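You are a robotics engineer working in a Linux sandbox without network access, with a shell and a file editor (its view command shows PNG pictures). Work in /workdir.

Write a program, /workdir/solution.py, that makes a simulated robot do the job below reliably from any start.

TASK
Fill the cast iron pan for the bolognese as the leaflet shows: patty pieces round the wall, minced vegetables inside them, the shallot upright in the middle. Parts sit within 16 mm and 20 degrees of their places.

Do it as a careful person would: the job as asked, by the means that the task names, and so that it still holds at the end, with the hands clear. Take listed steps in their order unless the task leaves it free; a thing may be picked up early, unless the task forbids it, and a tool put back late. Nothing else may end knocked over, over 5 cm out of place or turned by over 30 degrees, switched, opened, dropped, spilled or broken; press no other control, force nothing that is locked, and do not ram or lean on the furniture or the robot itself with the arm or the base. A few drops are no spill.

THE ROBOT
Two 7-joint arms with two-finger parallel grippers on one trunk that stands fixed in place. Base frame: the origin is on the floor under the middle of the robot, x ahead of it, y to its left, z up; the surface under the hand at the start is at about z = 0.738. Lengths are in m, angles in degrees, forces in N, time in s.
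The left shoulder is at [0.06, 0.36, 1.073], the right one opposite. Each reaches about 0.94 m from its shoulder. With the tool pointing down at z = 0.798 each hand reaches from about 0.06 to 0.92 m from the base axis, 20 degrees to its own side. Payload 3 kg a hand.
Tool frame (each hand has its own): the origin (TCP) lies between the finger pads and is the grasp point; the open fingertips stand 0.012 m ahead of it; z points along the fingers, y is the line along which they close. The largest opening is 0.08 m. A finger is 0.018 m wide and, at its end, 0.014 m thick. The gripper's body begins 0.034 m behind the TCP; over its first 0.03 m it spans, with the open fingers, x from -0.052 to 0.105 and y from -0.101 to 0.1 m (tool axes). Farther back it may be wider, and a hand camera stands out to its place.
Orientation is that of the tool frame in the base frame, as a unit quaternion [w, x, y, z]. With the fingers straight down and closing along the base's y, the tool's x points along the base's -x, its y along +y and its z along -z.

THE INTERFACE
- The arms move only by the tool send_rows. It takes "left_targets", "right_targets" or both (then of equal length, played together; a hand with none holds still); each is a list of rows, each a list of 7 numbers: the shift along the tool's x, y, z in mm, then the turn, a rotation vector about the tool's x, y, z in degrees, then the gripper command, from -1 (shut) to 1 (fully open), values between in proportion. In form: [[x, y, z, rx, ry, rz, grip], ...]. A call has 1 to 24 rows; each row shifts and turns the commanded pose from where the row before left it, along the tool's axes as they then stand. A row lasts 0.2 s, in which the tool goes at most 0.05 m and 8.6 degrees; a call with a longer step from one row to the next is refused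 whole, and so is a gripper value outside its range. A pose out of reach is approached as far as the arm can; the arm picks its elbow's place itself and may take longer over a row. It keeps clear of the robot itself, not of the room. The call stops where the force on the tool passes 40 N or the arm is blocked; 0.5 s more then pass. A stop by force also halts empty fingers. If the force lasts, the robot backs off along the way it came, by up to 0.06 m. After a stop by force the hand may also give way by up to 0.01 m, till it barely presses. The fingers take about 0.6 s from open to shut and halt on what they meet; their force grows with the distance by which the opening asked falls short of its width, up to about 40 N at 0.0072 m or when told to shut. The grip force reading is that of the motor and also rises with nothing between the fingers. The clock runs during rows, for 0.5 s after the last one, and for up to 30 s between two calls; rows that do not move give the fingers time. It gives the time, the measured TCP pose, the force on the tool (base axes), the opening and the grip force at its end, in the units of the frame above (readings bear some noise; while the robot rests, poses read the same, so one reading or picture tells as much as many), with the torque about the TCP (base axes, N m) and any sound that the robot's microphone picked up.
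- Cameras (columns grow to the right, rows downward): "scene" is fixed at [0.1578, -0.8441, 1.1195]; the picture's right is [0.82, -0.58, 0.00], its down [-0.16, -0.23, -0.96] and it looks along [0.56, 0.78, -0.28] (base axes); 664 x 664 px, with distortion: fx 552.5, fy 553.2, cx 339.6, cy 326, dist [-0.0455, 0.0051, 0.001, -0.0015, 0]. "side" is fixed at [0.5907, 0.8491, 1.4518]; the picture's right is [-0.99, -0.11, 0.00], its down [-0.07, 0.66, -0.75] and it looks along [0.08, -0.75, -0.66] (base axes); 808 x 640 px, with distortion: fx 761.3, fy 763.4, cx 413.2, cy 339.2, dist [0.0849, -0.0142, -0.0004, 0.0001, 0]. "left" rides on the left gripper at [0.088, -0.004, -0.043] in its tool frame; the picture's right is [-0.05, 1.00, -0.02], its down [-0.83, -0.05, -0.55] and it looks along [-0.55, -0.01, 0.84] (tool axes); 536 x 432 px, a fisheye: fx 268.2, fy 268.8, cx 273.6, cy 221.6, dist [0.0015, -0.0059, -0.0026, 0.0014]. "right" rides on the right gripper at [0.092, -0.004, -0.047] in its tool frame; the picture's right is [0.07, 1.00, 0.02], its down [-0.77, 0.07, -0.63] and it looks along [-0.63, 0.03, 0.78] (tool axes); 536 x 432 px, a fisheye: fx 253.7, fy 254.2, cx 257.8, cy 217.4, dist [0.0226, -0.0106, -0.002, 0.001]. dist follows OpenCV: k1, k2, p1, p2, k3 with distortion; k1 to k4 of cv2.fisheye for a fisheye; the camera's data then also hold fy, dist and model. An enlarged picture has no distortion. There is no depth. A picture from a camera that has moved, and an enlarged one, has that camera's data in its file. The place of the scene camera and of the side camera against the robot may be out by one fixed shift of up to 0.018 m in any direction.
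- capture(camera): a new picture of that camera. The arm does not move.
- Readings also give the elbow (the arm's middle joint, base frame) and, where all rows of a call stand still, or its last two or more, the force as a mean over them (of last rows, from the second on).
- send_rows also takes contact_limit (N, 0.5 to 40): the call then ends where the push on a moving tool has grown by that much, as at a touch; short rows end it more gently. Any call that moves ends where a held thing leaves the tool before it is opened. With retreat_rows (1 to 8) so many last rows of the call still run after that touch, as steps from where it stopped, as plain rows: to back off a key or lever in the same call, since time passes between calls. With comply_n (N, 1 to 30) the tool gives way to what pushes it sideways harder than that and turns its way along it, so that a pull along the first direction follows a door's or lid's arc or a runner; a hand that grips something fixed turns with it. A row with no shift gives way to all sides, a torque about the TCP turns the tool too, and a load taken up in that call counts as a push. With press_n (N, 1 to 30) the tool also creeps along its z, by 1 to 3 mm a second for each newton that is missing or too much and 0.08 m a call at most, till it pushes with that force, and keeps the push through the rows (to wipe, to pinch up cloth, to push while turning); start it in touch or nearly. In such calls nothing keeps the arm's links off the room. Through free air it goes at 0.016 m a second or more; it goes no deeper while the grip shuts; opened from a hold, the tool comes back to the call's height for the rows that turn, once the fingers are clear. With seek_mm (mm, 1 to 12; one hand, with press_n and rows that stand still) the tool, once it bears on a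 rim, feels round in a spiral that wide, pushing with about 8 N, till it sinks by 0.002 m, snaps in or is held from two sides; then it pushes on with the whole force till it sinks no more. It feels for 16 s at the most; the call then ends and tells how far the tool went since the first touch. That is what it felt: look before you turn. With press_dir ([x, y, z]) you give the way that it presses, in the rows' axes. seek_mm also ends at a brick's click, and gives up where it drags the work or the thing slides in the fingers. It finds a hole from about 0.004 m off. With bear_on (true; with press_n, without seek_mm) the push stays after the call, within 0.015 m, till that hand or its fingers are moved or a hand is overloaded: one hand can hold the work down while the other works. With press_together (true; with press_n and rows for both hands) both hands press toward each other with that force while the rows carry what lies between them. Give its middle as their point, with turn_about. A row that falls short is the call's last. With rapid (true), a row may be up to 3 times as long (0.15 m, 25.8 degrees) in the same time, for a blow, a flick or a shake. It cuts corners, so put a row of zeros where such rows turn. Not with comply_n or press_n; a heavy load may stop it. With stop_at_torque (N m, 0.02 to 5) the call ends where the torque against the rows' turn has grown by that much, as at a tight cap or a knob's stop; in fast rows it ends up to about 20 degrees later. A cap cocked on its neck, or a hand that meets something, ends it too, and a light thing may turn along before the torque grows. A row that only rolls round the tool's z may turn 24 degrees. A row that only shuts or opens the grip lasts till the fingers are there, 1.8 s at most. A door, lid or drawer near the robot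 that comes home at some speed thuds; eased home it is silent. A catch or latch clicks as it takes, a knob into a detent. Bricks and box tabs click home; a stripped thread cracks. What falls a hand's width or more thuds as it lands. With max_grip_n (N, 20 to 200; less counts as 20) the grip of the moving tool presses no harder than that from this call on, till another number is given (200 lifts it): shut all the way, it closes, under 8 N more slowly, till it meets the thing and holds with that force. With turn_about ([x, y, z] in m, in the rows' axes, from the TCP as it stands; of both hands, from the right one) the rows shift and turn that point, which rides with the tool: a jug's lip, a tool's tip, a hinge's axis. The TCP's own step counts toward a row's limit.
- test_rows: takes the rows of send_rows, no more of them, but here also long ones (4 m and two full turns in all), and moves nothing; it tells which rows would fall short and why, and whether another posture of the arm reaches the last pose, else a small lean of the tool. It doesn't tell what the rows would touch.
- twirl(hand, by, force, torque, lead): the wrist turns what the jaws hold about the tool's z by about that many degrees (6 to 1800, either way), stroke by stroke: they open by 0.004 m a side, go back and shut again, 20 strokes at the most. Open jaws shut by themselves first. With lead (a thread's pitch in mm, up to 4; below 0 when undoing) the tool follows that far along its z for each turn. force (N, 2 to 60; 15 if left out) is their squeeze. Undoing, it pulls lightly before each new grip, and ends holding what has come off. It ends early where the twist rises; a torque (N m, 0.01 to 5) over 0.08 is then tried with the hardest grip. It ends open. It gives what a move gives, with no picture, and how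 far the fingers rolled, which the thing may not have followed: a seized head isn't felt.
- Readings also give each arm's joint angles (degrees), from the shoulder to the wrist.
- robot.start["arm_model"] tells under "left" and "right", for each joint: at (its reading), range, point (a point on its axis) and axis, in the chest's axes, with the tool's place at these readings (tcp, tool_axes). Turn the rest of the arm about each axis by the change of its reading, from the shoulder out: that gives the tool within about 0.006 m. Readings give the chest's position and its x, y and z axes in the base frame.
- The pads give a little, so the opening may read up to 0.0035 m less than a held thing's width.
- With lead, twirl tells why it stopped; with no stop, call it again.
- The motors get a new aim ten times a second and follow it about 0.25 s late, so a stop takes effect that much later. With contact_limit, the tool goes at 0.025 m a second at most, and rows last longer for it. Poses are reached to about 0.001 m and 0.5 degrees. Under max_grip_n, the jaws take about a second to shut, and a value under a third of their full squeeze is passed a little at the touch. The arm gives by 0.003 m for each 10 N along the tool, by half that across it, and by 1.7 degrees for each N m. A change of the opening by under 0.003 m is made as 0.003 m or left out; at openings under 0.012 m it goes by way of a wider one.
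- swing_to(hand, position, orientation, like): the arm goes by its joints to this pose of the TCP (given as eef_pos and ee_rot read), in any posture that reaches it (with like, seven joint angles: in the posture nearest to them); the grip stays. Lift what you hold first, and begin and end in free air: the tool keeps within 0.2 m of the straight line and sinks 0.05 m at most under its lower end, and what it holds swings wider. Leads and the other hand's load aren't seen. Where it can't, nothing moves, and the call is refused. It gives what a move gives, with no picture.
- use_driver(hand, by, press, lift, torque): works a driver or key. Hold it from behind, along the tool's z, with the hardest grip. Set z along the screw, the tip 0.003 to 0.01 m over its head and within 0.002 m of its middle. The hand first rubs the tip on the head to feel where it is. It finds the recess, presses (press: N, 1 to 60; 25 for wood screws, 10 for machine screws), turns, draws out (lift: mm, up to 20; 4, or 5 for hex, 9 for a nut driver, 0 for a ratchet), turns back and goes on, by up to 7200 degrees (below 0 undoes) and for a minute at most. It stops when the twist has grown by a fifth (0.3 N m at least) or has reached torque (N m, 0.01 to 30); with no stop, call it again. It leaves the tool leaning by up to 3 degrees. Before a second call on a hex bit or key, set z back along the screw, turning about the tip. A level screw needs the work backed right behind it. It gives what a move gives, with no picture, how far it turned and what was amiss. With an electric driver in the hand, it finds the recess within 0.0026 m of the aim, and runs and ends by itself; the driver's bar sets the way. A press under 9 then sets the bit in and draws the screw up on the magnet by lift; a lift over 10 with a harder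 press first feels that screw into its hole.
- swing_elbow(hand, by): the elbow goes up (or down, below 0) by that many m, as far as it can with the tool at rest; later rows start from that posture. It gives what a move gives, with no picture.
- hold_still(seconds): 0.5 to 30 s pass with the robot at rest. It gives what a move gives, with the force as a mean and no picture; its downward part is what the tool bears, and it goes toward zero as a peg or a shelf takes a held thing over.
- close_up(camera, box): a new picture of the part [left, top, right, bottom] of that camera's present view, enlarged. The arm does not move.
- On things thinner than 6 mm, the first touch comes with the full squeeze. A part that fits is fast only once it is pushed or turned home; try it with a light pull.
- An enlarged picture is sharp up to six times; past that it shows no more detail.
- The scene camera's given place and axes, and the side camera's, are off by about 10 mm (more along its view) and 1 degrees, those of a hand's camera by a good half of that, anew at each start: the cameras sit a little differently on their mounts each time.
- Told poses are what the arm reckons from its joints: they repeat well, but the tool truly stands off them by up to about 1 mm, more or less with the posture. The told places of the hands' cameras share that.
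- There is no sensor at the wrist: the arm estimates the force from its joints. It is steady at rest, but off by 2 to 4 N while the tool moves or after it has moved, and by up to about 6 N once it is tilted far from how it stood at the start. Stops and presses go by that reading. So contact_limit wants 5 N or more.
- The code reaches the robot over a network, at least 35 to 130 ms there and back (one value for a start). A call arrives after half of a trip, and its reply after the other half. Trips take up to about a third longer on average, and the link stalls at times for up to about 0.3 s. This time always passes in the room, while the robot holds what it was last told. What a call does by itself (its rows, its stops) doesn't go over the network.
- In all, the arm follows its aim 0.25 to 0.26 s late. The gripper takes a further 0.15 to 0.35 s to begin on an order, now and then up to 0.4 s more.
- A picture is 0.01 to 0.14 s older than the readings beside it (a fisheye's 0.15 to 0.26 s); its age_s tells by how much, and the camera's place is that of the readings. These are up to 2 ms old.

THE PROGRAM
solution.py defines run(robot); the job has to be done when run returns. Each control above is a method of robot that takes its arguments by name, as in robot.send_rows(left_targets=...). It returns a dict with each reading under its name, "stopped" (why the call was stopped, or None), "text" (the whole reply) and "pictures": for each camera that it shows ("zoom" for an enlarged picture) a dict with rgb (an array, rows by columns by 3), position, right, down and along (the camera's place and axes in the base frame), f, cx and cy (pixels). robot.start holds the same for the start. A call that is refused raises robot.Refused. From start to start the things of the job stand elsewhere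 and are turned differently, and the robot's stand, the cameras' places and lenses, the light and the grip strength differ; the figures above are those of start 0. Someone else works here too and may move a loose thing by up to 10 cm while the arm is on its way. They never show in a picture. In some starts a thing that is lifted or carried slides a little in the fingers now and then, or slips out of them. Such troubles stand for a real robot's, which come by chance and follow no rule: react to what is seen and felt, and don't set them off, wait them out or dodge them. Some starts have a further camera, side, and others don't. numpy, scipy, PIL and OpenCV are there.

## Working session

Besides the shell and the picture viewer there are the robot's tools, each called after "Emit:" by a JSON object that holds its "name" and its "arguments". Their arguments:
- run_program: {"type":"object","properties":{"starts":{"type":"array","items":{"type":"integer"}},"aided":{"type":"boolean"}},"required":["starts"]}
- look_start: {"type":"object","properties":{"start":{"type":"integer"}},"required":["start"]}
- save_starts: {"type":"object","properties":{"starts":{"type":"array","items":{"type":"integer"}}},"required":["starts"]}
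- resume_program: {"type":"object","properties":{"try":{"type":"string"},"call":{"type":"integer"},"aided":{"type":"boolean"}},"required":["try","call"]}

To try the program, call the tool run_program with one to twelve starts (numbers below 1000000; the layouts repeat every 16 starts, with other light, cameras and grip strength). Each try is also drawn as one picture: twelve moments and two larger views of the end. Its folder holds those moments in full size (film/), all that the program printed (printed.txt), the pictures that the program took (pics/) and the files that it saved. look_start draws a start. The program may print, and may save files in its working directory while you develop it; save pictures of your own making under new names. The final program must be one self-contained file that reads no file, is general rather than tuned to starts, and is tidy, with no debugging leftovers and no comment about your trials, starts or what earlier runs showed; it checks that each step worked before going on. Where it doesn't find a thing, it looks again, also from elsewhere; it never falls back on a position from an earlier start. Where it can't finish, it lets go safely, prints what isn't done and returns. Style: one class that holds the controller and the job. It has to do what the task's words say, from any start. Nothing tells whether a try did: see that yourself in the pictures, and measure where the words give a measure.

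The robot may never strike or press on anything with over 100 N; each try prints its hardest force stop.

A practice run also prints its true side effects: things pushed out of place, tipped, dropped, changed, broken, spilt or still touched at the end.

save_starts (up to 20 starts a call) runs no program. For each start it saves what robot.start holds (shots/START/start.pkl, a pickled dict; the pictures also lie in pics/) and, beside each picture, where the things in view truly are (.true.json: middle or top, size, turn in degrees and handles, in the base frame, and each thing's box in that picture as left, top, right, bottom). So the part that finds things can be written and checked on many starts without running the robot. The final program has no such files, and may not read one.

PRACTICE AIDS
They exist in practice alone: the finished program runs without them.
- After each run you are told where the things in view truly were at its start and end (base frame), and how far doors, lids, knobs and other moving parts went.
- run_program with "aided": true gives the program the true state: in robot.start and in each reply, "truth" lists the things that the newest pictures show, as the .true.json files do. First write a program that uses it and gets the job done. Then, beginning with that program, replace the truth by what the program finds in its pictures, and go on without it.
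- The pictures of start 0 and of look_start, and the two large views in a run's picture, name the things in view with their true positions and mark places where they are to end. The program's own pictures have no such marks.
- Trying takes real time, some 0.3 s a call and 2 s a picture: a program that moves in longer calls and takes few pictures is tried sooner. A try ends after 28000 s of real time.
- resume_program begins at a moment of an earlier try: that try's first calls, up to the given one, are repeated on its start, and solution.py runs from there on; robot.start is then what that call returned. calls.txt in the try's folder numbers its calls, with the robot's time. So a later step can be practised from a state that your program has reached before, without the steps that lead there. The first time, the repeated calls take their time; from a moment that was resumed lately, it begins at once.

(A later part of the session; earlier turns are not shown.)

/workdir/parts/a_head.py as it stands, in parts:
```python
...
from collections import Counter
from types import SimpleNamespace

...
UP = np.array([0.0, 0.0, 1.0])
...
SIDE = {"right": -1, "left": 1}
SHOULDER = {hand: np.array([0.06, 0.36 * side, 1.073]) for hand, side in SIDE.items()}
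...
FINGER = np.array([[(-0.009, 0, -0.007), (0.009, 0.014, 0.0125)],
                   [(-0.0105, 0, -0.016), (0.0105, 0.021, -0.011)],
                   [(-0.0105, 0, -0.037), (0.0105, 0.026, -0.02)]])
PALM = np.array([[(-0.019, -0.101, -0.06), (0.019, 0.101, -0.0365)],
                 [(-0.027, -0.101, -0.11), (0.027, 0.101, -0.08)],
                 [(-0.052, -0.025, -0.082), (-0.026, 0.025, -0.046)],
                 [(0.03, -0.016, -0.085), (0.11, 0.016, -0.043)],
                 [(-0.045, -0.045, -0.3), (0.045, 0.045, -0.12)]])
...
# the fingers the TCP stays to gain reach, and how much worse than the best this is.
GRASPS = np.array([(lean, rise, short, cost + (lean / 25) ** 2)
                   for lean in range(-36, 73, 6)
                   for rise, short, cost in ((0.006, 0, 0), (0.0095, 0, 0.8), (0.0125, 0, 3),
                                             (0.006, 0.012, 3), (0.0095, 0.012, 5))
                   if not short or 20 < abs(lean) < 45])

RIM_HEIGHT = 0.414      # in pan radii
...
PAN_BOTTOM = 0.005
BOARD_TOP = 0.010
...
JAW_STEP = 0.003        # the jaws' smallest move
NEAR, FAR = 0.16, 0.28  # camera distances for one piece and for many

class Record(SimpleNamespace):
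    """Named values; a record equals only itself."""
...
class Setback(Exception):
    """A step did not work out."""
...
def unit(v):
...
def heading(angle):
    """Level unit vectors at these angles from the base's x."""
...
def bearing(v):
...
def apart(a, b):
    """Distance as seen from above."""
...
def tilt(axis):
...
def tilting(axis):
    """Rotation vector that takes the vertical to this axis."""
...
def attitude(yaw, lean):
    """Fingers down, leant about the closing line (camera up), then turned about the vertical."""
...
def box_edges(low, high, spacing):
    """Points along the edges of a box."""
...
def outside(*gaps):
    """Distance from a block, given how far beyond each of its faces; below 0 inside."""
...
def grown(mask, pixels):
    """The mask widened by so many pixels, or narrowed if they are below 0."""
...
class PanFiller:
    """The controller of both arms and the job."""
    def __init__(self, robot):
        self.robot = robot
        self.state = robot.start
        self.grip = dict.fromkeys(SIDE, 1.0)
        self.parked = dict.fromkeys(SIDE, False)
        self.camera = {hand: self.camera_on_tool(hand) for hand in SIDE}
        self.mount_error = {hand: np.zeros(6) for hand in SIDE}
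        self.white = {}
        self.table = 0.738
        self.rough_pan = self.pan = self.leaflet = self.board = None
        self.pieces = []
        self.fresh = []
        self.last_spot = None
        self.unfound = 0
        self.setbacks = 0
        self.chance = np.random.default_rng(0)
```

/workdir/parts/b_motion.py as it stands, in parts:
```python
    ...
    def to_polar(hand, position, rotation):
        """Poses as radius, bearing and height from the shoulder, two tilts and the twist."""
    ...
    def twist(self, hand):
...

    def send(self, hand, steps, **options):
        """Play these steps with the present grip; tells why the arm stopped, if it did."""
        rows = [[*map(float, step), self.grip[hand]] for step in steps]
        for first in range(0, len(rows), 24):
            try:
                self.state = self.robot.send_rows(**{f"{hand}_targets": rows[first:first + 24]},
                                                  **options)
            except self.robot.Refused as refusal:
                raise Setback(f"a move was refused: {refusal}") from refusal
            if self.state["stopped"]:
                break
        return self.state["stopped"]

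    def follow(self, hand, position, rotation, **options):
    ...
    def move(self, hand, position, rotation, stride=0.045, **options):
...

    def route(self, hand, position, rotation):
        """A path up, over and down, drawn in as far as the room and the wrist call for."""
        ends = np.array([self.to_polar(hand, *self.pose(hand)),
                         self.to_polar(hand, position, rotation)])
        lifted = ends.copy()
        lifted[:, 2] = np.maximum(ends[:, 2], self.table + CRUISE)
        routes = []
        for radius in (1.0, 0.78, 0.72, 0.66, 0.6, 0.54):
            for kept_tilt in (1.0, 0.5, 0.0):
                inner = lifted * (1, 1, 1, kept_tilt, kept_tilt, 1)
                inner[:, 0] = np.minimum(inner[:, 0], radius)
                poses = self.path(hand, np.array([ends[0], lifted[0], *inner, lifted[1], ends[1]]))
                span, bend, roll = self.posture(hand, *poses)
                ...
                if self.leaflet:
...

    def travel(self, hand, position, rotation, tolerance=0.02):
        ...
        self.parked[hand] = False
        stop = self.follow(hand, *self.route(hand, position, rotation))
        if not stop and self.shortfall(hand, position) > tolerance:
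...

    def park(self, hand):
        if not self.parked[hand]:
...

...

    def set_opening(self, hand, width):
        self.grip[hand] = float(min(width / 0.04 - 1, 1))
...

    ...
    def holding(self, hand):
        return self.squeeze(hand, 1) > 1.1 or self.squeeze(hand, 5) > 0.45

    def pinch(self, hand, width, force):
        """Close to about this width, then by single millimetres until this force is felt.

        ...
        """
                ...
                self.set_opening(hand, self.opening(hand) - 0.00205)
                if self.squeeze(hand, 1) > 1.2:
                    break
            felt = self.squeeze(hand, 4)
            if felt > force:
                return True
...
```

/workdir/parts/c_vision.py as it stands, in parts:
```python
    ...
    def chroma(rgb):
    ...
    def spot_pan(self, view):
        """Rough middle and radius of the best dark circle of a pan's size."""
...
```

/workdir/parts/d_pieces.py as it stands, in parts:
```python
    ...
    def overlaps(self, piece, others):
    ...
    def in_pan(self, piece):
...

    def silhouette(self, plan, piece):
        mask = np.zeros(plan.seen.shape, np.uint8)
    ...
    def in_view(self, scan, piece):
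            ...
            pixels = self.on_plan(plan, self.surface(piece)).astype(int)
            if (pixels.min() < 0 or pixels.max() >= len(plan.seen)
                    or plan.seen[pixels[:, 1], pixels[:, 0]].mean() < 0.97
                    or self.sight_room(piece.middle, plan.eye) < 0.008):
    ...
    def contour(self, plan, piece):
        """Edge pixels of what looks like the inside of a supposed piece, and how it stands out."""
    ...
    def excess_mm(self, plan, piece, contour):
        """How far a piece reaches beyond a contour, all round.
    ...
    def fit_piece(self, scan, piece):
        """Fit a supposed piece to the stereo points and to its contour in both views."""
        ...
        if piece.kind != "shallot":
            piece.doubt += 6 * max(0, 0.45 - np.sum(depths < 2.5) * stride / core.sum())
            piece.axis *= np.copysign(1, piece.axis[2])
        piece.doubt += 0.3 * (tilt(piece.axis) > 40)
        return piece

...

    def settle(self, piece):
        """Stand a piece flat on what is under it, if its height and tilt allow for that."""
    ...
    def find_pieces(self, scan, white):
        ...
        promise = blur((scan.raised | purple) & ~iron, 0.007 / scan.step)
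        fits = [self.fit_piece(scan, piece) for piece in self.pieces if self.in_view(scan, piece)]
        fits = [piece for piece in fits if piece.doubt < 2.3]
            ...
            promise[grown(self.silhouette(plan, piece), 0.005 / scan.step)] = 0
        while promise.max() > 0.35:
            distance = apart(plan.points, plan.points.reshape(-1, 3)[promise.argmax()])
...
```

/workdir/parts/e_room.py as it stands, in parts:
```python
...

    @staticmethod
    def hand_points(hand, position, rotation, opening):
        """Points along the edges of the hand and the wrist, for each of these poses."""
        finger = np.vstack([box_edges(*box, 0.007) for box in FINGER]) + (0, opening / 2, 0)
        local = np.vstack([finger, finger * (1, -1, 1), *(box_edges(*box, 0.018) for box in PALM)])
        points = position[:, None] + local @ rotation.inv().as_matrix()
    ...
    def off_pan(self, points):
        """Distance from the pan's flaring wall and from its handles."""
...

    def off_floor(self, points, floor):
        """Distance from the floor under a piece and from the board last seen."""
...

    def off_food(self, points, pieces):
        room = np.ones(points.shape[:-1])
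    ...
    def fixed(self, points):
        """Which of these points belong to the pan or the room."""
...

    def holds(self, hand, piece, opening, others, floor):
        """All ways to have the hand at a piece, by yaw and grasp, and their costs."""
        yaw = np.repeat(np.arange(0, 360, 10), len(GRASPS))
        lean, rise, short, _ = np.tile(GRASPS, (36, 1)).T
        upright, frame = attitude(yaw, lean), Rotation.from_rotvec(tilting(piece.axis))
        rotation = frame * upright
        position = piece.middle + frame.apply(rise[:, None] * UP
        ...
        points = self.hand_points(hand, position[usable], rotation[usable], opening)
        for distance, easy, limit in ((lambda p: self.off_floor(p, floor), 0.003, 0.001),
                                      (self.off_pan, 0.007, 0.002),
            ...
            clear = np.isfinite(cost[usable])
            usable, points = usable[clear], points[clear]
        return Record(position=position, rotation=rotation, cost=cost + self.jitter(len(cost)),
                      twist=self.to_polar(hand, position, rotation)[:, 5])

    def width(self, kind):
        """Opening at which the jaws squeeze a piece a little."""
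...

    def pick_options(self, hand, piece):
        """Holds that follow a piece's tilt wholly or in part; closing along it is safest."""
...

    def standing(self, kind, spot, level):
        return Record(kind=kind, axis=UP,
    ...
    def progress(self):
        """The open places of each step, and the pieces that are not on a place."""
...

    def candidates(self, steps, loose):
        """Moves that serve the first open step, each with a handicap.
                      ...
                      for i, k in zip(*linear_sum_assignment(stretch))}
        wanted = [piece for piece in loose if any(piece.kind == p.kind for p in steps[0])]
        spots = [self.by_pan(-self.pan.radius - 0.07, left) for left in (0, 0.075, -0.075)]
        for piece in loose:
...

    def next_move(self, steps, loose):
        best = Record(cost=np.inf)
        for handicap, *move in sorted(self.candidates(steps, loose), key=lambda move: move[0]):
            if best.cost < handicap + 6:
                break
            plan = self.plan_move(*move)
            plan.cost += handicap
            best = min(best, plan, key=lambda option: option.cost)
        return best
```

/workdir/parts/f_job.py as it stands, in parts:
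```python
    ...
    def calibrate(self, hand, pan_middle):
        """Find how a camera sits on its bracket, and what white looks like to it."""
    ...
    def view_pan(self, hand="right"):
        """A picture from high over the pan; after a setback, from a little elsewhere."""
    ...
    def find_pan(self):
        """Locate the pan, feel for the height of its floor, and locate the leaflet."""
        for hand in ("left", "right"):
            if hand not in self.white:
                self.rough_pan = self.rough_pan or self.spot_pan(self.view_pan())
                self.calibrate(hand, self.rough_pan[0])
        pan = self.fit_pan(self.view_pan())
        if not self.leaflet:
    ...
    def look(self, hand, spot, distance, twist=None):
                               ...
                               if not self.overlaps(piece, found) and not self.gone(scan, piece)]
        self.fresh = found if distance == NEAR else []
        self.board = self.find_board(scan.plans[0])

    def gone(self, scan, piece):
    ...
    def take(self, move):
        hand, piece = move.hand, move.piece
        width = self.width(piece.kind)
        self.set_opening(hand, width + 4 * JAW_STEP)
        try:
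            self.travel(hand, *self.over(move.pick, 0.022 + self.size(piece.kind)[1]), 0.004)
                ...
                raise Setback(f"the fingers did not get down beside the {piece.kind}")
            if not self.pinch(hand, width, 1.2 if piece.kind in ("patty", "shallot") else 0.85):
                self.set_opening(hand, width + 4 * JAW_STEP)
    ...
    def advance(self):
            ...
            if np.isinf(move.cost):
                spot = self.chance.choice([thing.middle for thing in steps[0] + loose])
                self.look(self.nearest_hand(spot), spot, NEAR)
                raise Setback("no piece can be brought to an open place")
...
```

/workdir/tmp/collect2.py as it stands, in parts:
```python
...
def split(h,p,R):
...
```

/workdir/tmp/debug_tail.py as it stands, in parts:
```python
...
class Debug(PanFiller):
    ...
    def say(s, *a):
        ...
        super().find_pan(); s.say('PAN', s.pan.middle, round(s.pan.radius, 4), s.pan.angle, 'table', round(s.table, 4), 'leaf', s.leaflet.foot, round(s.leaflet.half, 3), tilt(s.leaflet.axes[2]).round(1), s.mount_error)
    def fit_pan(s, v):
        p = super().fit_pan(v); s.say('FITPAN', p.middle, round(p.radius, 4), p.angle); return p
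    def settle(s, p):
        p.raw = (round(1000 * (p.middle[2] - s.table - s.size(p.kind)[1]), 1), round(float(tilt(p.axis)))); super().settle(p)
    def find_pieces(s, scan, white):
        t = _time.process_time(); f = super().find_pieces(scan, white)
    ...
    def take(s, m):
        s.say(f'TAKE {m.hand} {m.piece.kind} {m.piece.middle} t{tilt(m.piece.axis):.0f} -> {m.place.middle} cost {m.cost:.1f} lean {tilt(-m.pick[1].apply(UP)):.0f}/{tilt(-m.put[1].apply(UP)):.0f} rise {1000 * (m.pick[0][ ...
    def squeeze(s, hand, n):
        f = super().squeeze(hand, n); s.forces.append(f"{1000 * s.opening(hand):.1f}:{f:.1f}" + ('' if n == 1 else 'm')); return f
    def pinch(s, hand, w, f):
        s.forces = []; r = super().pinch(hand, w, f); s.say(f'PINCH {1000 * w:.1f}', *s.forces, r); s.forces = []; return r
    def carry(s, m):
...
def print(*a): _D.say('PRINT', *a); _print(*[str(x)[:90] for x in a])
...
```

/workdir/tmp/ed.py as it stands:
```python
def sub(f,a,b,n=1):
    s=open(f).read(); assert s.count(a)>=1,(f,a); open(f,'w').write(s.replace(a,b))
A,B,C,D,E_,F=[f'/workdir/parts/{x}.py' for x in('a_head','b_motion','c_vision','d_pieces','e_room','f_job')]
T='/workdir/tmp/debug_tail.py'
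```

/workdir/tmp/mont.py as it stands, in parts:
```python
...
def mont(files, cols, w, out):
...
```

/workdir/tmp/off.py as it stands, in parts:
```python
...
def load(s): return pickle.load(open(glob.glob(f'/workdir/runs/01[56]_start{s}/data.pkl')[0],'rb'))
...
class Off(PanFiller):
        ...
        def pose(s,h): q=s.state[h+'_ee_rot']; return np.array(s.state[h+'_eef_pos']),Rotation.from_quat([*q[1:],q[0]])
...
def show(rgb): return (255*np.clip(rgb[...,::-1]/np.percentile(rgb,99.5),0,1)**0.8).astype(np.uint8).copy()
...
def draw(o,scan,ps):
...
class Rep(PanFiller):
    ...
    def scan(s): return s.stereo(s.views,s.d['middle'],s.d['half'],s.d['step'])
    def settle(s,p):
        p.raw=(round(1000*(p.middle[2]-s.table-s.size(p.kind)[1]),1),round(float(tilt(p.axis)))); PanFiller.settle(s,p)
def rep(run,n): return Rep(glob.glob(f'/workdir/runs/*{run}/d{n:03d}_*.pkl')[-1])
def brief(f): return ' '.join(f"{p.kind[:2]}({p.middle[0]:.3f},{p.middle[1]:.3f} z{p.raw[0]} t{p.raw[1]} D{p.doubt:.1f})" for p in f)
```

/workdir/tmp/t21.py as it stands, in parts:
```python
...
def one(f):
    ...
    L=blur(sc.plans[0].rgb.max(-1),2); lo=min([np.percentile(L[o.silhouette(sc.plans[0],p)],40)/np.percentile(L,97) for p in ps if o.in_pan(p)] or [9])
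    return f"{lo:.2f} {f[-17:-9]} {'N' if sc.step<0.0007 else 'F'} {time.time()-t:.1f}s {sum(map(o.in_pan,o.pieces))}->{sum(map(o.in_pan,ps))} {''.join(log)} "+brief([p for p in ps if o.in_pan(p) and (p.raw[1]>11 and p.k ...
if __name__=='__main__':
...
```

```bash
cd /workdir/tmp; python3 - <<'E'
from ed import *
# parking and elbow
sub(B,'''            try:
                self.state = self.robot.send_rows(**{f"{hand}_targets": rows[first:first + 24]},
                                                  **options)
            except self.robot.Refused as refusal:
                raise Setback(f"a move was refused: {refusal}") from refusal
''','''            self.order(self.robot.send_rows, **{f"{hand}_targets": rows[first:first + 24]},
                       **options)
''')
sub(B,'''    def send(self, hand, steps, **options):
''','''    def order(self, control, **arguments):
        try:
            self.state = control(**arguments)
        except self.robot.Refused as refusal:
            raise Setback(f"a move was refused: {refusal}") from refusal

    def send(self, hand, steps, **options):
''')
s=open(B).read(); a=s.index('    def park(self, hand):'); b=s.index('    def set_opening')
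open(B,'w').write(s[:a]+'''    def tuck_elbow(self, hand):
        """Bring an elbow that has drifted outward back over its arm."""
        outward = heading(bearing(self.pose(hand)[0] - SHOULDER[hand]) + 90 * SIDE[hand])
        elbow = self.state[f"{hand}_elbow"] - SHOULDER[hand]
        if elbow @ outward > 0.07:
            self.order(self.robot.swing_elbow, hand=hand, by=0.15)

    def park(self, hand):
        """Wait high over the near edge of the hand's own board."""
        if not self.parked[hand]:
            position = np.array([0.46, self.work_y + 0.42 * SIDE[hand], 1.0])
            polar = self.to_polar(hand, position, attitude(0, 0))
            polar[5] = self.twist(hand)
            self.tuck_elbow(hand)
            if self.follow(hand, *self.route(hand, polar)):
                raise Setback(f"the {hand} hand was stopped on its way back")
            self.parked[hand] = True

    def wait(self, seconds):
        self.order(self.robot.hold_still, seconds=seconds)

'''+s[b:])
sub(B,'''    def route(self, hand, position, rotation):''','''    def route(self, hand, goal):''')
sub(B,'''        ends = np.array([self.to_polar(hand, *self.pose(hand)),
                         self.to_polar(hand, position, rotation)])
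''','''        ends = np.array([self.to_polar(hand, *self.pose(hand)), goal])
''')
sub(B,'''self.follow(hand, *self.route(hand, position, rotation))''','''self.follow(hand, *self.route(hand, self.to_polar(hand, position, rotation)))''')
sub(B,'self.squeeze(hand, 5) > 0.45','self.squeeze(hand, 6) > 0.33')
sub(A,'''        self.rough_pan = self.pan = self.leaflet = self.board = None
''','''        self.work_y = 0.0
        self.pan = self.leaflet = self.board = None
''')
sub(F,'''        for hand in ("left", "right"):
            if hand not in self.white:
                self.rough_pan = self.rough_pan or self.spot_pan(self.view_pan())
                self.calibrate(hand, self.rough_pan[0])
''','''        rough_middle = self.spot_pan(self.view_pan())[0]
        self.work_y = rough_middle[1]
        for hand in ("left", "right"):
            if hand not in self.white:
                self.calibrate(hand, rough_middle)
''')
sub(F,'self.pinch(hand, width, 1.2 if piece.kind in ("patty", "shallot") else 0.85)','self.pinch(hand, width)')
sub(B,'''    def pinch(self, hand, width, force):
        """Close to about this width, then by single millimetres until this force is felt.''','''    def pinch(self, hand, width):
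        """Close to about this width, then by single millimetres until a light force is felt.''')
sub(B,'if self.squeeze(hand, 1) > 1.2:','if self.squeeze(hand, 1) > PINCH:')
sub(B,'if felt > force:','if felt > PINCH:')
sub(B,'self.squeeze(hand, 1) > 1.1 or','self.squeeze(hand, 1) > PINCH or')
sub(A,'''NEAR, FAR =''','''PINCH = 1.15            # N; carries a piece and is far from denting it
NEAR, FAR =''')
sub(T,'def pinch(s, hand, w, f)','def pinch(s, hand, w)'); sub(T,'pinch(hand, w, f)','pinch(hand, w)')
sub(T,'def settle(s, p):','def settle(s, p, o):'); sub(T,'super().settle(p)','super().settle(p, o)')
sub('off.py','def settle(s,p):','def settle(s,p,o):'); sub('off.py','PanFiller.settle(s,p)','PanFiller.settle(s,p,o)')
sub(T,'''    def fit_pan(s, v):''','''    def tuck_elbow(s, h):
        e = s.state[h + '_elbow']; super().tuck_elbow(h)
        if e != s.state[h + '_elbow']: s.say('ELBOW', h, e, s.state[h + '_elbow'], s.state['stopped'])
    def fit_pan(s, v):''')
# pieces
sub(D,'''            if (pixels.min() < 0 or pixels.max() >= len(plan.seen)
''','''            if (pixels.min() < 4 or pixels.max() >= len(plan.seen) - 4
''')
sub(D,'''            piece.doubt += 6 * max(0, 0.45 - np.sum(depths < 2.5) * stride / core.sum())
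            piece.axis *= np.copysign(1, piece.axis[2])
        piece.doubt += 0.3 * (tilt(piece.axis) > 40)
''','''            piece.doubt += (6 * max(0, 0.45 - np.sum(depths < 2.5) * stride / core.sum())
                            + np.clip(250 * abs(self.over_floor(piece)) - 1, 0, 1.2))
            piece.axis *= np.copysign(1, piece.axis[2])
        piece.doubt += 0.3 * (tilt(piece.axis) > 40) + 2 * (tilt(piece.axis) > 135)
''')
sub(D,'''    def silhouette(self''','''    def over_floor(self, piece):
        """Height of a piece's lowest point over the pan, the table or a board."""
        levels = self.table + np.array([PAN_BOTTOM] if self.in_pan(piece) else [0, BOARD_TOP])
        return min(self.surface(piece)[:, 2].min() - levels, key=abs)

    def silhouette(self''')
s=open(D).read(); a=s.index('    def settle(self'); b=s.index('    def find_pieces')
s=s[:a]+'''    def settle(self, piece, others):
        """Stand a piece flat, if it nearly does or if nothing could hold it up at a slant."""
        gap = self.over_floor(Record(kind=piece.kind, middle=piece.middle, axis=UP))
        surface = self.surface(piece)
        room = np.minimum(self.off_food(surface, others), self.off_pan(surface)).min()
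        unpropped = self.in_pan(piece) and room > 0.003 and gap < 0.0035
        lumpy = piece.kind == "patty" and abs(gap) < 0.0022
        if tilt(piece.axis) < (40 if lumpy or unpropped else 11 * (abs(gap) < 0.0055)):
            piece.middle, piece.axis = piece.middle - gap * UP, UP

'''+s[b:]
a=s.index('        fits = [self.fit_piece(scan, piece) for piece in self.pieces'); b=s.index('        while promise.max()')
s=s[:a]+'''        hidden = [piece for piece in self.pieces if not self.in_view(scan, piece)]
        fits = [self.fit_piece(scan, piece) for piece in self.pieces if piece not in hidden]
        fits = [piece for piece in fits if piece.doubt < 2.3 and tilt(piece.axis) < 40]
        for piece in fits + hidden:
            promise[grown(self.silhouette(plan, piece), 0.005 / scan.step)] = 0
'''+s[b:]
a=s.index('        pieces = []\n')
s=s[:a]+'''        pieces = []
        for piece in sorted(fits, key=lambda fit: fit.doubt):
            if not self.overlaps(piece, pieces + (hidden if piece.doubt > 2 else [])):
                pieces.append(piece)
        for piece in pieces:
            self.settle(piece, [other for other in pieces + hidden if other is not piece])
        return pieces

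    def find_board(self, plan):
        """Lines round as much of a white board as a plan view shows; None if there is none."""
        white = ((plan.chroma @ (1, -1) < 0.35) & plan.seen & ~self.fixed(plan.points)
                 & (apart(plan.points, self.pan.middle) > self.pan.radius + 0.02))
        for piece in self.pieces:
            white &= ~grown(self.silhouette(plan, piece), 4)
        white = grown(grown(white, -0.008 / plan.step), 0.008 / plan.step)
        count, labels = cv2.connectedComponents(white.astype(np.uint8))
        if count < 2:
            return None
        light = np.bincount(labels[white], plan.rgb[white].mean(-1) ** 2)
        rays = plan.points[labels == light.argmax()] - plan.eye
        top = plan.eye + rays * (self.table + BOARD_TOP - plan.eye[2]) / rays[:, 2:]
        return ConvexHull(top[:, :2]).equations
'''
open(D,'w').write(s)
sub(F,'''        self.fresh = found if distance == NEAR else []
        self.board = self.find_board(scan.plans[0])
''','''        self.fresh = found if distance == NEAR else []
        self.board = self.find_board(scan.plans[0]) if distance == NEAR else None
''')
sub(F,'''                spot = self.chance.choice([thing.middle for thing in steps[0] + loose])
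''','''                doubtful = self.wanted(steps, loose) or steps[0]
                spot = self.chance.choice([thing.middle for thing in doubtful])
''')
# planner
sub(E_,'''        wanted = [piece for piece in loose if any(piece.kind == p.kind for p in steps[0])]
''','''        wanted = self.wanted(steps, loose)
''')
sub(E_,'''    def candidates(self''','''    @staticmethod
    def wanted(steps, loose):
        return [piece for piece in loose if any(piece.kind == place.kind for place in steps[0])]

    def candidates(self''')
sub(E_,'''    def holds(self, hand, piece, opening, others, floor):
        """All ways to have the hand at a piece, by yaw and grasp, and their costs."""
        yaw = np.repeat(np.arange(0, 360, 10), len(GRASPS))
        lean, rise, short, _ = np.tile(GRASPS, (36, 1)).T
        upright, frame = attitude(yaw, lean), Rotation.from_rotvec(tilting(piece.axis))
''','''    def holds(self, hand, piece, grid, opening, others, floor):
        """The poses and costs of the hand at a piece, for a grid of yaws and grasps."""
        yaw, lean, rise, short, _ = grid.T
        upright, frame = attitude(yaw, lean), Rotation.from_rotvec(tilting(piece.axis))
''')
sub(E_,'''                      twist=self.to_polar(hand, position, rotation)[:, 5])
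''','''                      twist=self.to_polar(hand, position, rotation)[:, 5], opening=opening)
''')
s=open(E_).read(); a=s.index('    def pick_options('); b=s.index('    def standing(')
s=s[:a]+'''    def pick_options(self, hand, piece, grid, others):
        """Holds that follow a piece's tilt wholly or in part; closing along it is safest."""
        floor = np.clip(self.surface(piece)[:, 2].min(),
                        self.table + PAN_BOTTOM * self.in_pan(piece), self.table + BOARD_TOP)
        slant = tilt(piece.axis)
        for ignored, slack, cost in ((0, 4, 0), (0, 2, 7), (12, 4, 2), (24, 4, 4)):
            if ignored <= (0 if piece.kind == "shallot" else slant + 5):
                followed = Rotation.from_rotvec(tilting(piece.axis) * (1 - ignored / max(slant, 1)))
                holds = self.holds(hand, Record(middle=piece.middle, axis=followed.apply(UP)), grid,
                                   self.width(piece.kind) + slack * JAW_STEP, others, floor)
                closing = holds.rotation.apply([0, 1, 0])
                holds.cost += (cost + 6 * abs(closing @ UP) + 8 * abs(closing @ piece.axis)
                               + abs(holds.twist - self.twist(hand)) / 200)
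                yield holds

    def place_options(self, hand, place, grid, others):
        """Holds that let a piece go on this place or just over it."""
        if self.off_food(self.surface(place), others).min() > 0.002:
            for drop, cost in ((0.001, 0), (0.005, 3)):
                holds = self.holds(hand, Record(middle=place.middle + drop * UP, axis=UP), grid,
                                   self.width(place.kind) + 2 * JAW_STEP, others,
                                   self.surface(place)[:, 2].min())
                holds.cost += cost
                yield holds

    def plan_move(self, hand, piece, place, grid):
        """The best pair of holds with the same grasp, so that the piece arrives upright."""
        best = Record(cost=np.inf)
        others = [other for other in self.pieces if other is not piece]
        picks = list(self.pick_options(hand, piece, grid, others))
        index = np.arange(len(grid)).reshape(-1, len(GRASPS))
        i, k = (rows.ravel() for rows in np.broadcast_arrays(index[:, None], index[None]))
        for put in self.place_options(hand, place, grid, others):
            for pick in picks:
                cost = (pick.cost[i] + put.cost[k] + grid[i, 4]
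                        + abs(pick.twist[i] - put.twist[k]) / 150)
                n = cost.argmin()
                if cost[n] < best.cost:
                    best = Record(cost=cost[n], hand=hand, piece=piece, place=place,
                                  pick=(pick.position[i[n]], pick.rotation[i[n]]),
                                  put=(put.position[k[n]], put.rotation[k[n]]),
                                  opening=pick.opening)
        return best

'''+s[b:]
a=s.index('    def next_move(')
s=s[:a]+'''    def next_move(self, steps, loose):
        """The cheapest move; if it is a hard one, the angles between the grid's are tried too."""
        best = Record(cost=np.inf)
        moves = sorted(self.candidates(steps, loose), key=lambda move: move[0])
        for first_yaw, more_lean in ((0, 0), (5, 3), (5, 0), (0, 3)):
            grid = np.array([(yaw, lean + more_lean, *rest)
                             for yaw in range(first_yaw, 360, 10) for lean, *rest in GRASPS])
            for handicap, *move in moves:
                if best.cost > handicap + 6:
                    plan = self.plan_move(*move, grid)
                    plan.cost += handicap
                    best = min(best, plan, key=lambda option: option.cost)
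            if best.cost < 20:
                break
        return best
'''
open(E_,'w').write(s)
sub(A,'''GRASPS = np.array([(lean, rise, short, cost + (lean / 25) ** 2)
                   for lean in range(-36, 73, 6)
                   for rise, short, cost in ((0.006, 0, 0), (0.0095, 0, 0.8), (0.0125, 0, 3),
                                             (0.006, 0.012, 3), (0.0095, 0.012, 5))
                   if not short or 20 < abs(lean) < 45])
''','''GRASPS = [(lean, rise, short, cost + (lean / 25) ** 2)
          for lean in range(-36, 73, 6)
          for rise, short, cost in ((0.006, 0, 0), (0.0095, 0, 0.8), (0.0125, 0, 6),
                                    (0.006, 0.012, 3), (0.0095, 0.012, 5))
          if not short or 20 < abs(lean) < 55]
''')
sub(F,'''        self.set_opening(hand, width + 4 * JAW_STEP)
        try:''','''        self.set_opening(hand, move.opening)
        try:''')
sub(F,'''        width = self.width(piece.kind)
''','')
sub(F,'''self.pinch(hand, width):
                self.set_opening(hand, width + 4 * JAW_STEP)''','''self.pinch(hand, self.width(piece.kind)):
                self.set_opening(hand, move.opening)''')
sub(T,"cost {m.cost:.1f} lean","cost {m.cost:.1f} slack {1000 * (m.opening - s.width(m.piece.kind)):.0f} lean")
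E
cat > t28.py <<'E'
from off import *
for a in sys.argv[1:]:
    run,n=a.split(':'); o=rep(run,int(n)); sc=o.scan(); f=o.find_pieces(sc,o.white[o.hand])
    o.pieces=f+[p for p in o.pieces if not o.overlaps(p,f) and not o.gone(sc,p)]; o.fresh=f; o.board=o.find_board(sc.plans[0]) if sc.step<0.0007 else None
    st,lo=o.progress()
    if not st: print(a,'done'); continue
    t=time.time(); m=o.next_move(st,lo); print(a,len(o.pieces),f'{time.time()-t:.1f}s',end=' ')
    print('none' if np.isinf(m.cost) else f'{m.hand} {m.piece.kind} {m.piece.middle} t{tilt(m.piece.axis):.0f} -> {m.place.middle} cost {m.cost:.1f} slack {1000*(m.opening-o.width(m.piece.kind)):.0f} lean {tilt(-m.pick[1].apply(UP)):.0f}/{tilt(-m.put[1].apply(UP)):.0f} off {1000*(m.pick[0]-m.piece.middle)}')
E
python3 t28.py 222:69 222:70 208:72 209:74 214:83 214:117 216:82 219:89 219:98 214:116 216:81 219:88 219:97; python3 t18.py 222:69 222:73 208:70 208:72 209:74 214:83 214:21 209:70 >/dev/null
```

```text
222:69 17 0.4s left celery [0.76 0.39 0.76] t0 -> [ 0.76 -0.12  0.76] cost 15.9 slack 12 lean 24/24 off [0.  0.  9.5]
222:70 17 12.0s none
208:72 17 10.7s left carrot [0.92 0.42 0.75] t28 -> [0.7  0.05 0.75] cost 21.7 slack 12 lean 26/33 off [0.37 2.53 9.15]
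209:74 17 5.2s left onion [0.87 0.06 0.76] t0 -> [ 0.44 -0.27  0.76] cost 38.3 slack 12 lean 30/30 off [-3.44  4.91  9.5 ]
214:83 17 8.7s left carrot [0.92 0.18 0.75] t0 -> [ 0.47 -0.1   0.75] cost 31.6 slack 12 lean 36/36 off [0.  0.  9.5]
214:117 done
216:82 done
219:89 17 0.5s left shallot [0.78 0.46 0.76] t0 -> [ 0.7  -0.05  0.76] cost 7.8 slack 12 lean 18/18 off [0.  0.  9.5]
219:98 done
214:116 done
216:81 done
219:88 17 0.5s left shallot [0.78 0.46 0.76] t0 -> [ 0.7  -0.05  0.76] cost 7.8 slack 12 lean 18/18 off [0.  0.  9.5]
219:97 done
```

View /workdir/tmp/a.png

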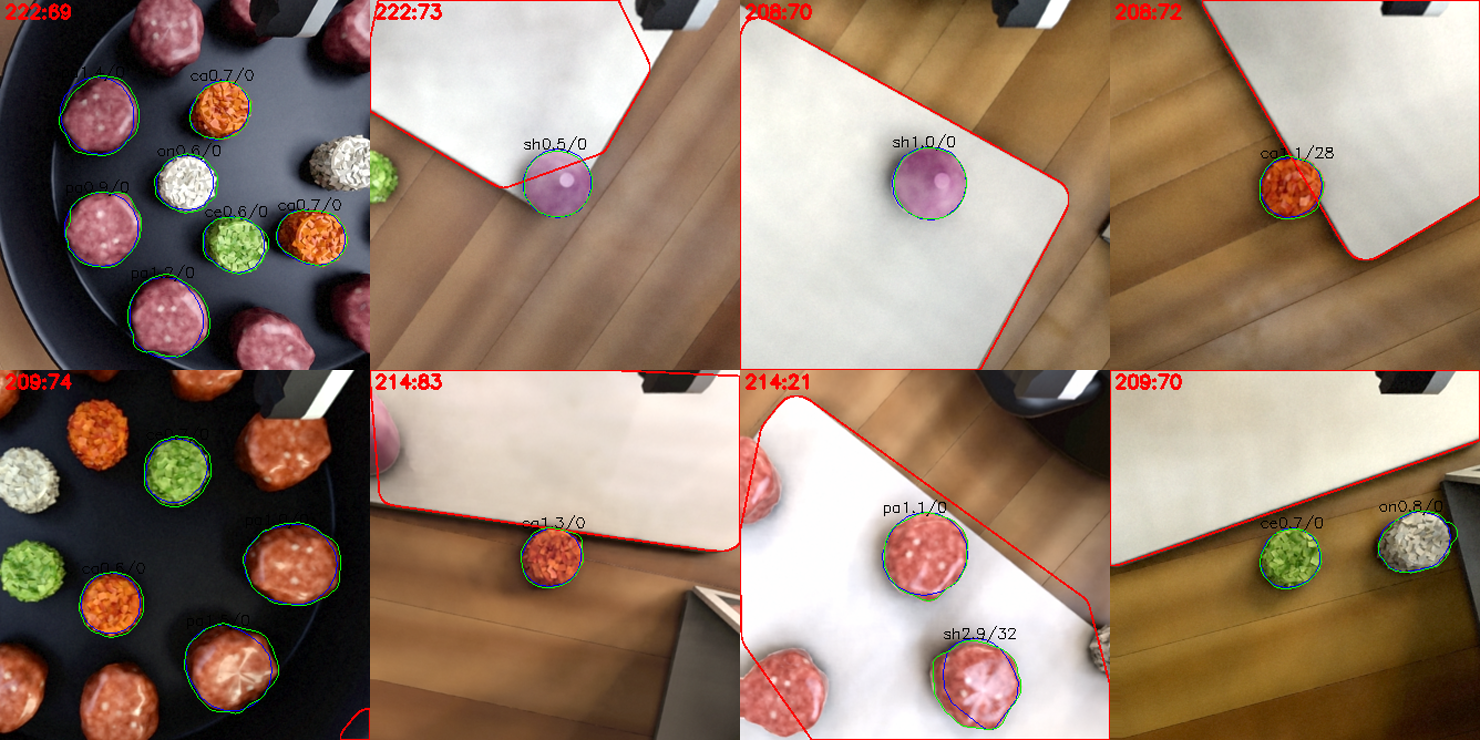

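```bash
cd /workdir/tmp; cat > t29.py <<'E'
from off import *
o=rep('214',21); sc=o.scan(); f=o.find_pieces(sc,o.white[o.hand])
p=[q for q in o.pieces if apart(q.middle,np.array([.765,.161]))<0.01][0]; q=o.fit_piece(sc,p); print(o.in_view(sc,p),q.middle*1000,p.middle*1000,tilt(q.axis),q.doubt)
core=o.silhouette(sc.plans[0],p); print(sc.sure[core].mean(),np.median(sc.plans[0].chroma[core],0),[ (abs(o.excess_mm(pl,q,o.contour(pl,q)[0])).mean(),o.contour(pl,q)[1]) for pl in sc.plans])
ims=[show(pl.rgb) for pl in sc.plans]+[cv2.applyColorMap((np.clip((sc.points[...,2]-o.table)/0.05,0,1)*255*sc.sure).astype(np.uint8),2)]
o=rep('222',70); sc=o.scan(); f=o.find_pieces(sc,o.white[o.hand]); print(brief(f)); o.board=b=o.find_board(sc.plans[0]); im=draw(o,sc,f)
pl=sc.plans[0]; r=pl.points-pl.eye; P=pl.eye+r*(o.table+0.01-pl.eye[2])/r[...,2:]; im[abs((P[...,:2]@b[:,:2].T+b[:,2]).max(-1))<0.0006]=(0,0,255); ims.append(im)
print((pl.chroma@(1,-1))[10::40,10::40])
mont(ims,4,370,'a.png')
o=rep('209',70); sc=o.scan(); f=o.find_pieces(sc,o.white[o.hand]); b=o.find_board(sc.plans[0]); o=rep('209',74); o.board=b; o.fresh=o.pieces; m=o.next_move(*o.progress()); print(m.cost, m.cost<99 and (m.opening,tilt(-m.pick[1].apply(UP)),1000*(m.pick[0]-m.piece.middle)))
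E
python3 t29.py
```

```text
True [763.26 160.83 763.52] [764.54 161.36 763.54] 5.066960868692566 2.8675639874774603
0.3597560975609756 [ 0.54 -0.04] [(np.float64(1.4319795147861576), np.float32(0.9743685)), (np.float64(1.0137823993571549), np.float32(0.98720324))]
ce(0.760,0.393 z-1.4 t2 D0.9)
[[ 0.01  0.   -0.01 -0.01 -0.02 -0.02 -0.01 -0.01  0.1 ]
 [ 0.02  0.02  0.    0.   -0.02 -0.02 -0.03  0.16  0.1 ]
 [ 0.    0.    0.01  0.   -0.   -0.    0.02  0.32  0.38]
 [ 0.    0.    0.03  0.56  0.43  0.34  0.24  0.33  0.44]
 [ 0.67  0.62  0.51  0.57  0.57  0.26  0.3   0.36  0.43]
 [ 0.61  0.57  0.5   0.51  0.43  0.32  0.44  0.44  0.48]
 [ 0.57  0.59  0.49  0.55  0.51  0.45  0.48  0.47  0.52]
 [ 0.53  0.65  0.54  0.59  0.51  0.54  0.53  0.54  0.61]
 [ 0.58  0.7   0.63  0.6   0.54  0.58  0.57  0.61  0.62]]
inf False
```

View /workdir/tmp/a.png

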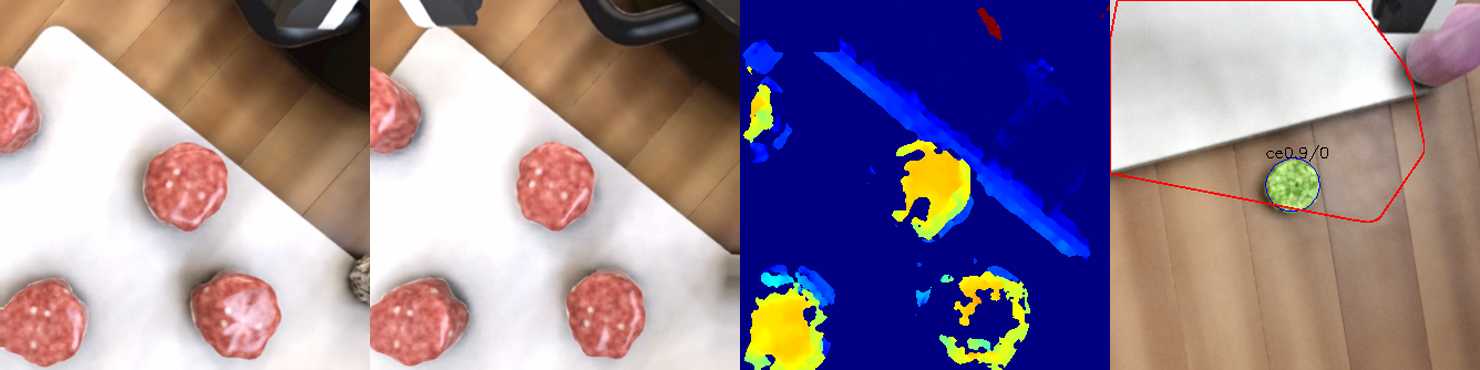

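```bash
cd /workdir/tmp; python3 - <<'E'
from ed import *
sub(D,'''        fits = [piece for piece in fits if piece.doubt < 2.3 and tilt(piece.axis) < 40]
        for piece in fits + hidden:
            promise[grown(self.silhouette(plan, piece), 0.005 / scan.step)] = 0
''','''        fits = [piece for piece in fits if piece.doubt < 3.2 and tilt(piece.axis) < 40]
        known = list(fits)
        for piece in [piece for piece in fits if piece.doubt < 2.3] + hidden:
            promise[grown(self.silhouette(plan, piece), 0.005 / scan.step)] = 0
''')
sub(D,'''        for piece in sorted(fits, key=lambda fit: fit.doubt):''','''        for piece in sorted(fits, key=lambda fit: fit.doubt - 0.5 * (fit in known)):''')
s=open(D).read(); a=s.index('        white = ((plan.chroma @ (1, -1) < 0.35)'); b=s.index('        top = plan.eye')
open(D,'w').write(s[:a]+'''        warmth, light = plan.chroma @ (1, -1), plan.rgb.mean(-1)
        white = ((warmth < 0.35) & plan.seen & ~self.fixed(plan.points)
                 & (apart(plan.points, self.pan.middle) > self.pan.radius + 0.02))
        for piece in self.pieces:
            white &= ~grown(self.silhouette(plan, piece), 4)
        if white.any():
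            white &= warmth < np.average(warmth[white], weights=light[white] ** 4 + 1) + 0.13
        white = grown(grown(white, -0.008 / plan.step), 0.008 / plan.step)
        if not white.any():
            return None
        labels = cv2.connectedComponents(white.astype(np.uint8))[1]
        rays = plan.points[labels == np.bincount(labels[white], light[white]).argmax()] - plan.eye
'''+s[b:])
s=open(E_).read(); a=s.index('    def off_floor('); b=s.index('    def off_food(')
s=s[:a]+'''    def off_board(self, points):
        """Distance from the board last seen."""
        room = points[..., 2] - self.table - BOARD_TOP
        low = room < 0.005
        beyond = (points[low, :2] @ self.board[:, :2].T + self.board[:, 2]).max(-1)
        room[low] = outside(beyond - 0.002, room[low])
        return room

'''+s[b:]
a=s.index('    def pick_options('); b=s.index('    def place_options(')
s=s[:a]+'''    def pick_options(self, hand, piece, grid):
        """Holds square to a piece, tipped toward the arm for reach, or less slanted than it is."""
        others = [other for other in self.pieces if other is not piece]
        floor = np.clip(self.surface(piece)[:, 2].min(),
                        self.table + PAN_BOTTOM * self.in_pan(piece), self.table + BOARD_TOP)
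        inward = heading(bearing(SHOULDER[hand] - piece.middle))
        steady, slant = piece.kind != "shallot", tilt(piece.axis)
        axes = [(piece.axis, 0), (unit(piece.axis + (0.2 if steady else 0.12) * inward), 6)]
        axes += [(Rotation.from_rotvec(tilting(piece.axis) * (1 - less / slant)).apply(UP), less / 6)
                 for less in (12, 24) if steady and less < slant + 5]
        for (axis, cost), (slack, more) in product(axes, ((4, 0), (2, 7))):
            holds = self.holds(hand, Record(middle=piece.middle, axis=axis), grid,
                               self.width(piece.kind) + slack * JAW_STEP, others, floor)
            closing = holds.rotation.apply([0, 1, 0])
            holds.cost += (cost + more + 6 * abs(closing @ UP) + 8 * abs(closing @ piece.axis)
                           + abs(holds.twist - self.twist(hand)) / 200)
            yield holds

'''+s[b:]
open(E_,'w').write(s)
sub(E_,'((lambda p: self.off_floor(p, floor), 0.003','((lambda p: p[..., 2] - floor, 0.003')
sub(E_,'''            usable, points = usable[clear], points[clear]
''','''            usable, points = usable[clear], points[clear]
        if self.board is not None and floor < self.table + BOARD_TOP - 0.002:
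            cost[usable] += np.clip(5000 * (0.003 - self.off_board(points).min(1)), 0, 30)
''')
sub(E_,'''    def plan_move(self, hand, piece, place, grid):''','''    def plan_move(self, hand, piece, place, grid, picks):''')
sub(E_,'''        picks = list(self.pick_options(hand, piece, grid, others))
''','')
sub(E_,'''            for handicap, *move in moves:
                if best.cost > handicap + 6:
                    plan = self.plan_move(*move, grid)
                    plan.cost += handicap
                    best = min(best, plan, key=lambda option: option.cost)
''','''            picks = {}
            for handicap, hand, piece, place in moves:
                if best.cost < handicap + 6:
                    break
                if (hand, piece) not in picks:
                    picks[hand, piece] = list(self.pick_options(hand, piece, grid))
                plan = self.plan_move(hand, piece, place, grid, picks[hand, piece])
                plan.cost += handicap
                best = min(best, plan, key=lambda option: option.cost)
''')
sub(A,'from types import','from itertools import product\nfrom types import')
E
python3 t28.py 222:70 208:72 209:74 214:83 214:21; python3 t29.py | tail -1; export OMP_NUM_THREADS=1 OPENBLAS_NUM_THREADS=1; python3 t15.py 160 161 166 170 165
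```

```text
222:70 17 0.5s left celery [0.76 0.39 0.76] t0 -> [ 0.76 -0.12  0.76] cost 13.0 slack 12 lean 24/24 off [0.  0.  9.5]
208:72 17 3.5s left carrot [0.92 0.42 0.75] t28 -> [0.7  0.05 0.75] cost 21.7 slack 12 lean 26/33 off [0.37 2.53 9.15]
209:74 17 3.2s left onion [0.87 0.06 0.76] t0 -> [ 0.44 -0.27  0.76] cost 38.3 slack 12 lean 30/30 off [-3.44  4.91  9.5 ]
214:83 17 3.4s left carrot [0.92 0.18 0.75] t0 -> [ 0.47 -0.1   0.75] cost 31.6 slack 12 lean 36/36 off [0.  0.  9.5]
214:21 17 0.5s left patty [0.7  0.13 0.76] t0 -> [ 0.61 -0.04  0.76] cost 6.3 slack 12 lean 6/6 off [0.  0.  9.5]
50.639092686915845 (np.float64(0.04234904101970742), np.float64(27.214963532162564), array([-2.29,  0.86, 12.26]))
160 14s rpa3/36 lpa4/0 rpa5/42 lpa3/36 rpa3/30 lpa4/24 rpa4/0 lpa4/0 rpa4/0 lpa4/0 rca0/0 lce5/24 ron1/12 ron0/6 lce13/6 lca20/33 lsh4/24
161 14s rpa4/36 lpa4/6 rpa4/0 lpa5/6 rpa8/0 lpa4/0 rpa4/6 lpa4/6 rpa5/0 rpa11/24 rca0/6 lce1/0 ron0/0 rca6/0 lce15/24 lon*31/30 ron8/18 lsh4/24
166 12s rpa4/36 lpa4/0 rpa5/0 lpa4/24 rpa2/30 lpa5/12 rpa4/6 lpa4/0 rpa5/0 lpa11/36 rca0/0 rce0/0 ron0/6 lce0/6 lon8/12 lca*30/36 rca8/12 lsh4/24
170 13s rpa2/0 lpa3/6 rpa5/18 lpa2/0 rpa2/6 lpa3/0 rpa5/6 lpa6/24 rpa5/12 lpa2/0 lca3/18 rce0/0 lon3/0 rca1/6 lce2/12 ron4/6 lsh21/39
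165 8s rpa3/6 lpa3/24 rpa1/0 lpa4/12 rpa2/6 lpa4/6 rpa4/6 lpa3/0 rpa6/24 lpa3/0 lca0/0 rce0/0 ron1/0 lca0/0 lce0/0 ron3/0 lsh6/18
```

```bash
cd /workdir/tmp; cat > t30.py <<'E'
from off import *
ims=[]
for n,h in((6,'left'),(0,'right'),(1,'right')):
    st=pickle.load(open(f'/workdir/shots/{n}/start.pkl','rb')); o=PanFiller(Record(start=st)); p=st['pictures']['scene']
    K=np.array([[p['f'],0,p['cx']],[0,p['fy'],p['cy']],[0,0,1]]); Rm=np.array([p['right'],p['down'],p['along']])
    pr=lambda P: cv2.projectPoints((P-p['position'])@Rm.T,np.zeros(3),np.zeros(3),K,np.array(p.get('dist',[0]*5),float))[0][:,0]
    pos,rot=o.pose(h); c=pr(pos[None]+(-0.04,0,0.04))[0].astype(int); S=6; w=70
    im=cv2.resize(p['rgb'][c[1]-w:c[1]+w,c[0]-w:c[0]+w,::-1] if n!=6 else p['rgb'][c[1]-w:c[1]+w,c[0]-w+20:c[0]+w+20,::-1],None,fx=S,fy=S,interpolation=cv2.INTER_CUBIC); im=(255*(im/255)**0.6).astype(np.uint8)
    off=c-w+(20*(n==6),0)
    for P,col in((box_edges(*PALM[3],0.004),(0,0,255)),(o.camera[h].eye[None],(0,255,0)),(box_edges(*FINGER[0],0.003)+(0,0.04,0),(255,0,0)),(box_edges(*FINGER[0],0.003)*(1,-1,1)-(0,0.04,0),(255,0,0))):
        for q in pr(pos+rot.apply(P)): cv2.circle(im,tuple(((q-off+0.5)*S).astype(int).tolist()),2 if len(P)>1 else 6,col,-1)
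    ims.append(im); print(o.camera[h].eye*1000,o.camera[h].axes[2])
mont(ims,3,490,'a.png')
E=np.array([[*PanFiller(Record(start=pickle.load(open(f'/workdir/shots/{n}/start.pkl','rb')))).camera[h].eye] for n in range(20) for h in SIDE]); print(E.min(0)*1000,E.mean(0)*1000,E.max(0)*1000)
E
python3 t30.py
```

```text
[ 85.1  -2.  -42.5] [-0.58  0.04  0.81]
[ 92.3  -6.9 -47.8] [-0.63  0.03  0.78]
[ 87.9   1.6 -43.7] [-0.6   0.06  0.8 ]
[ 81.8  -9.  -47.8] [ 88.94  -1.64 -44.36] [ 95.11   5.8  -40.2 ]
```

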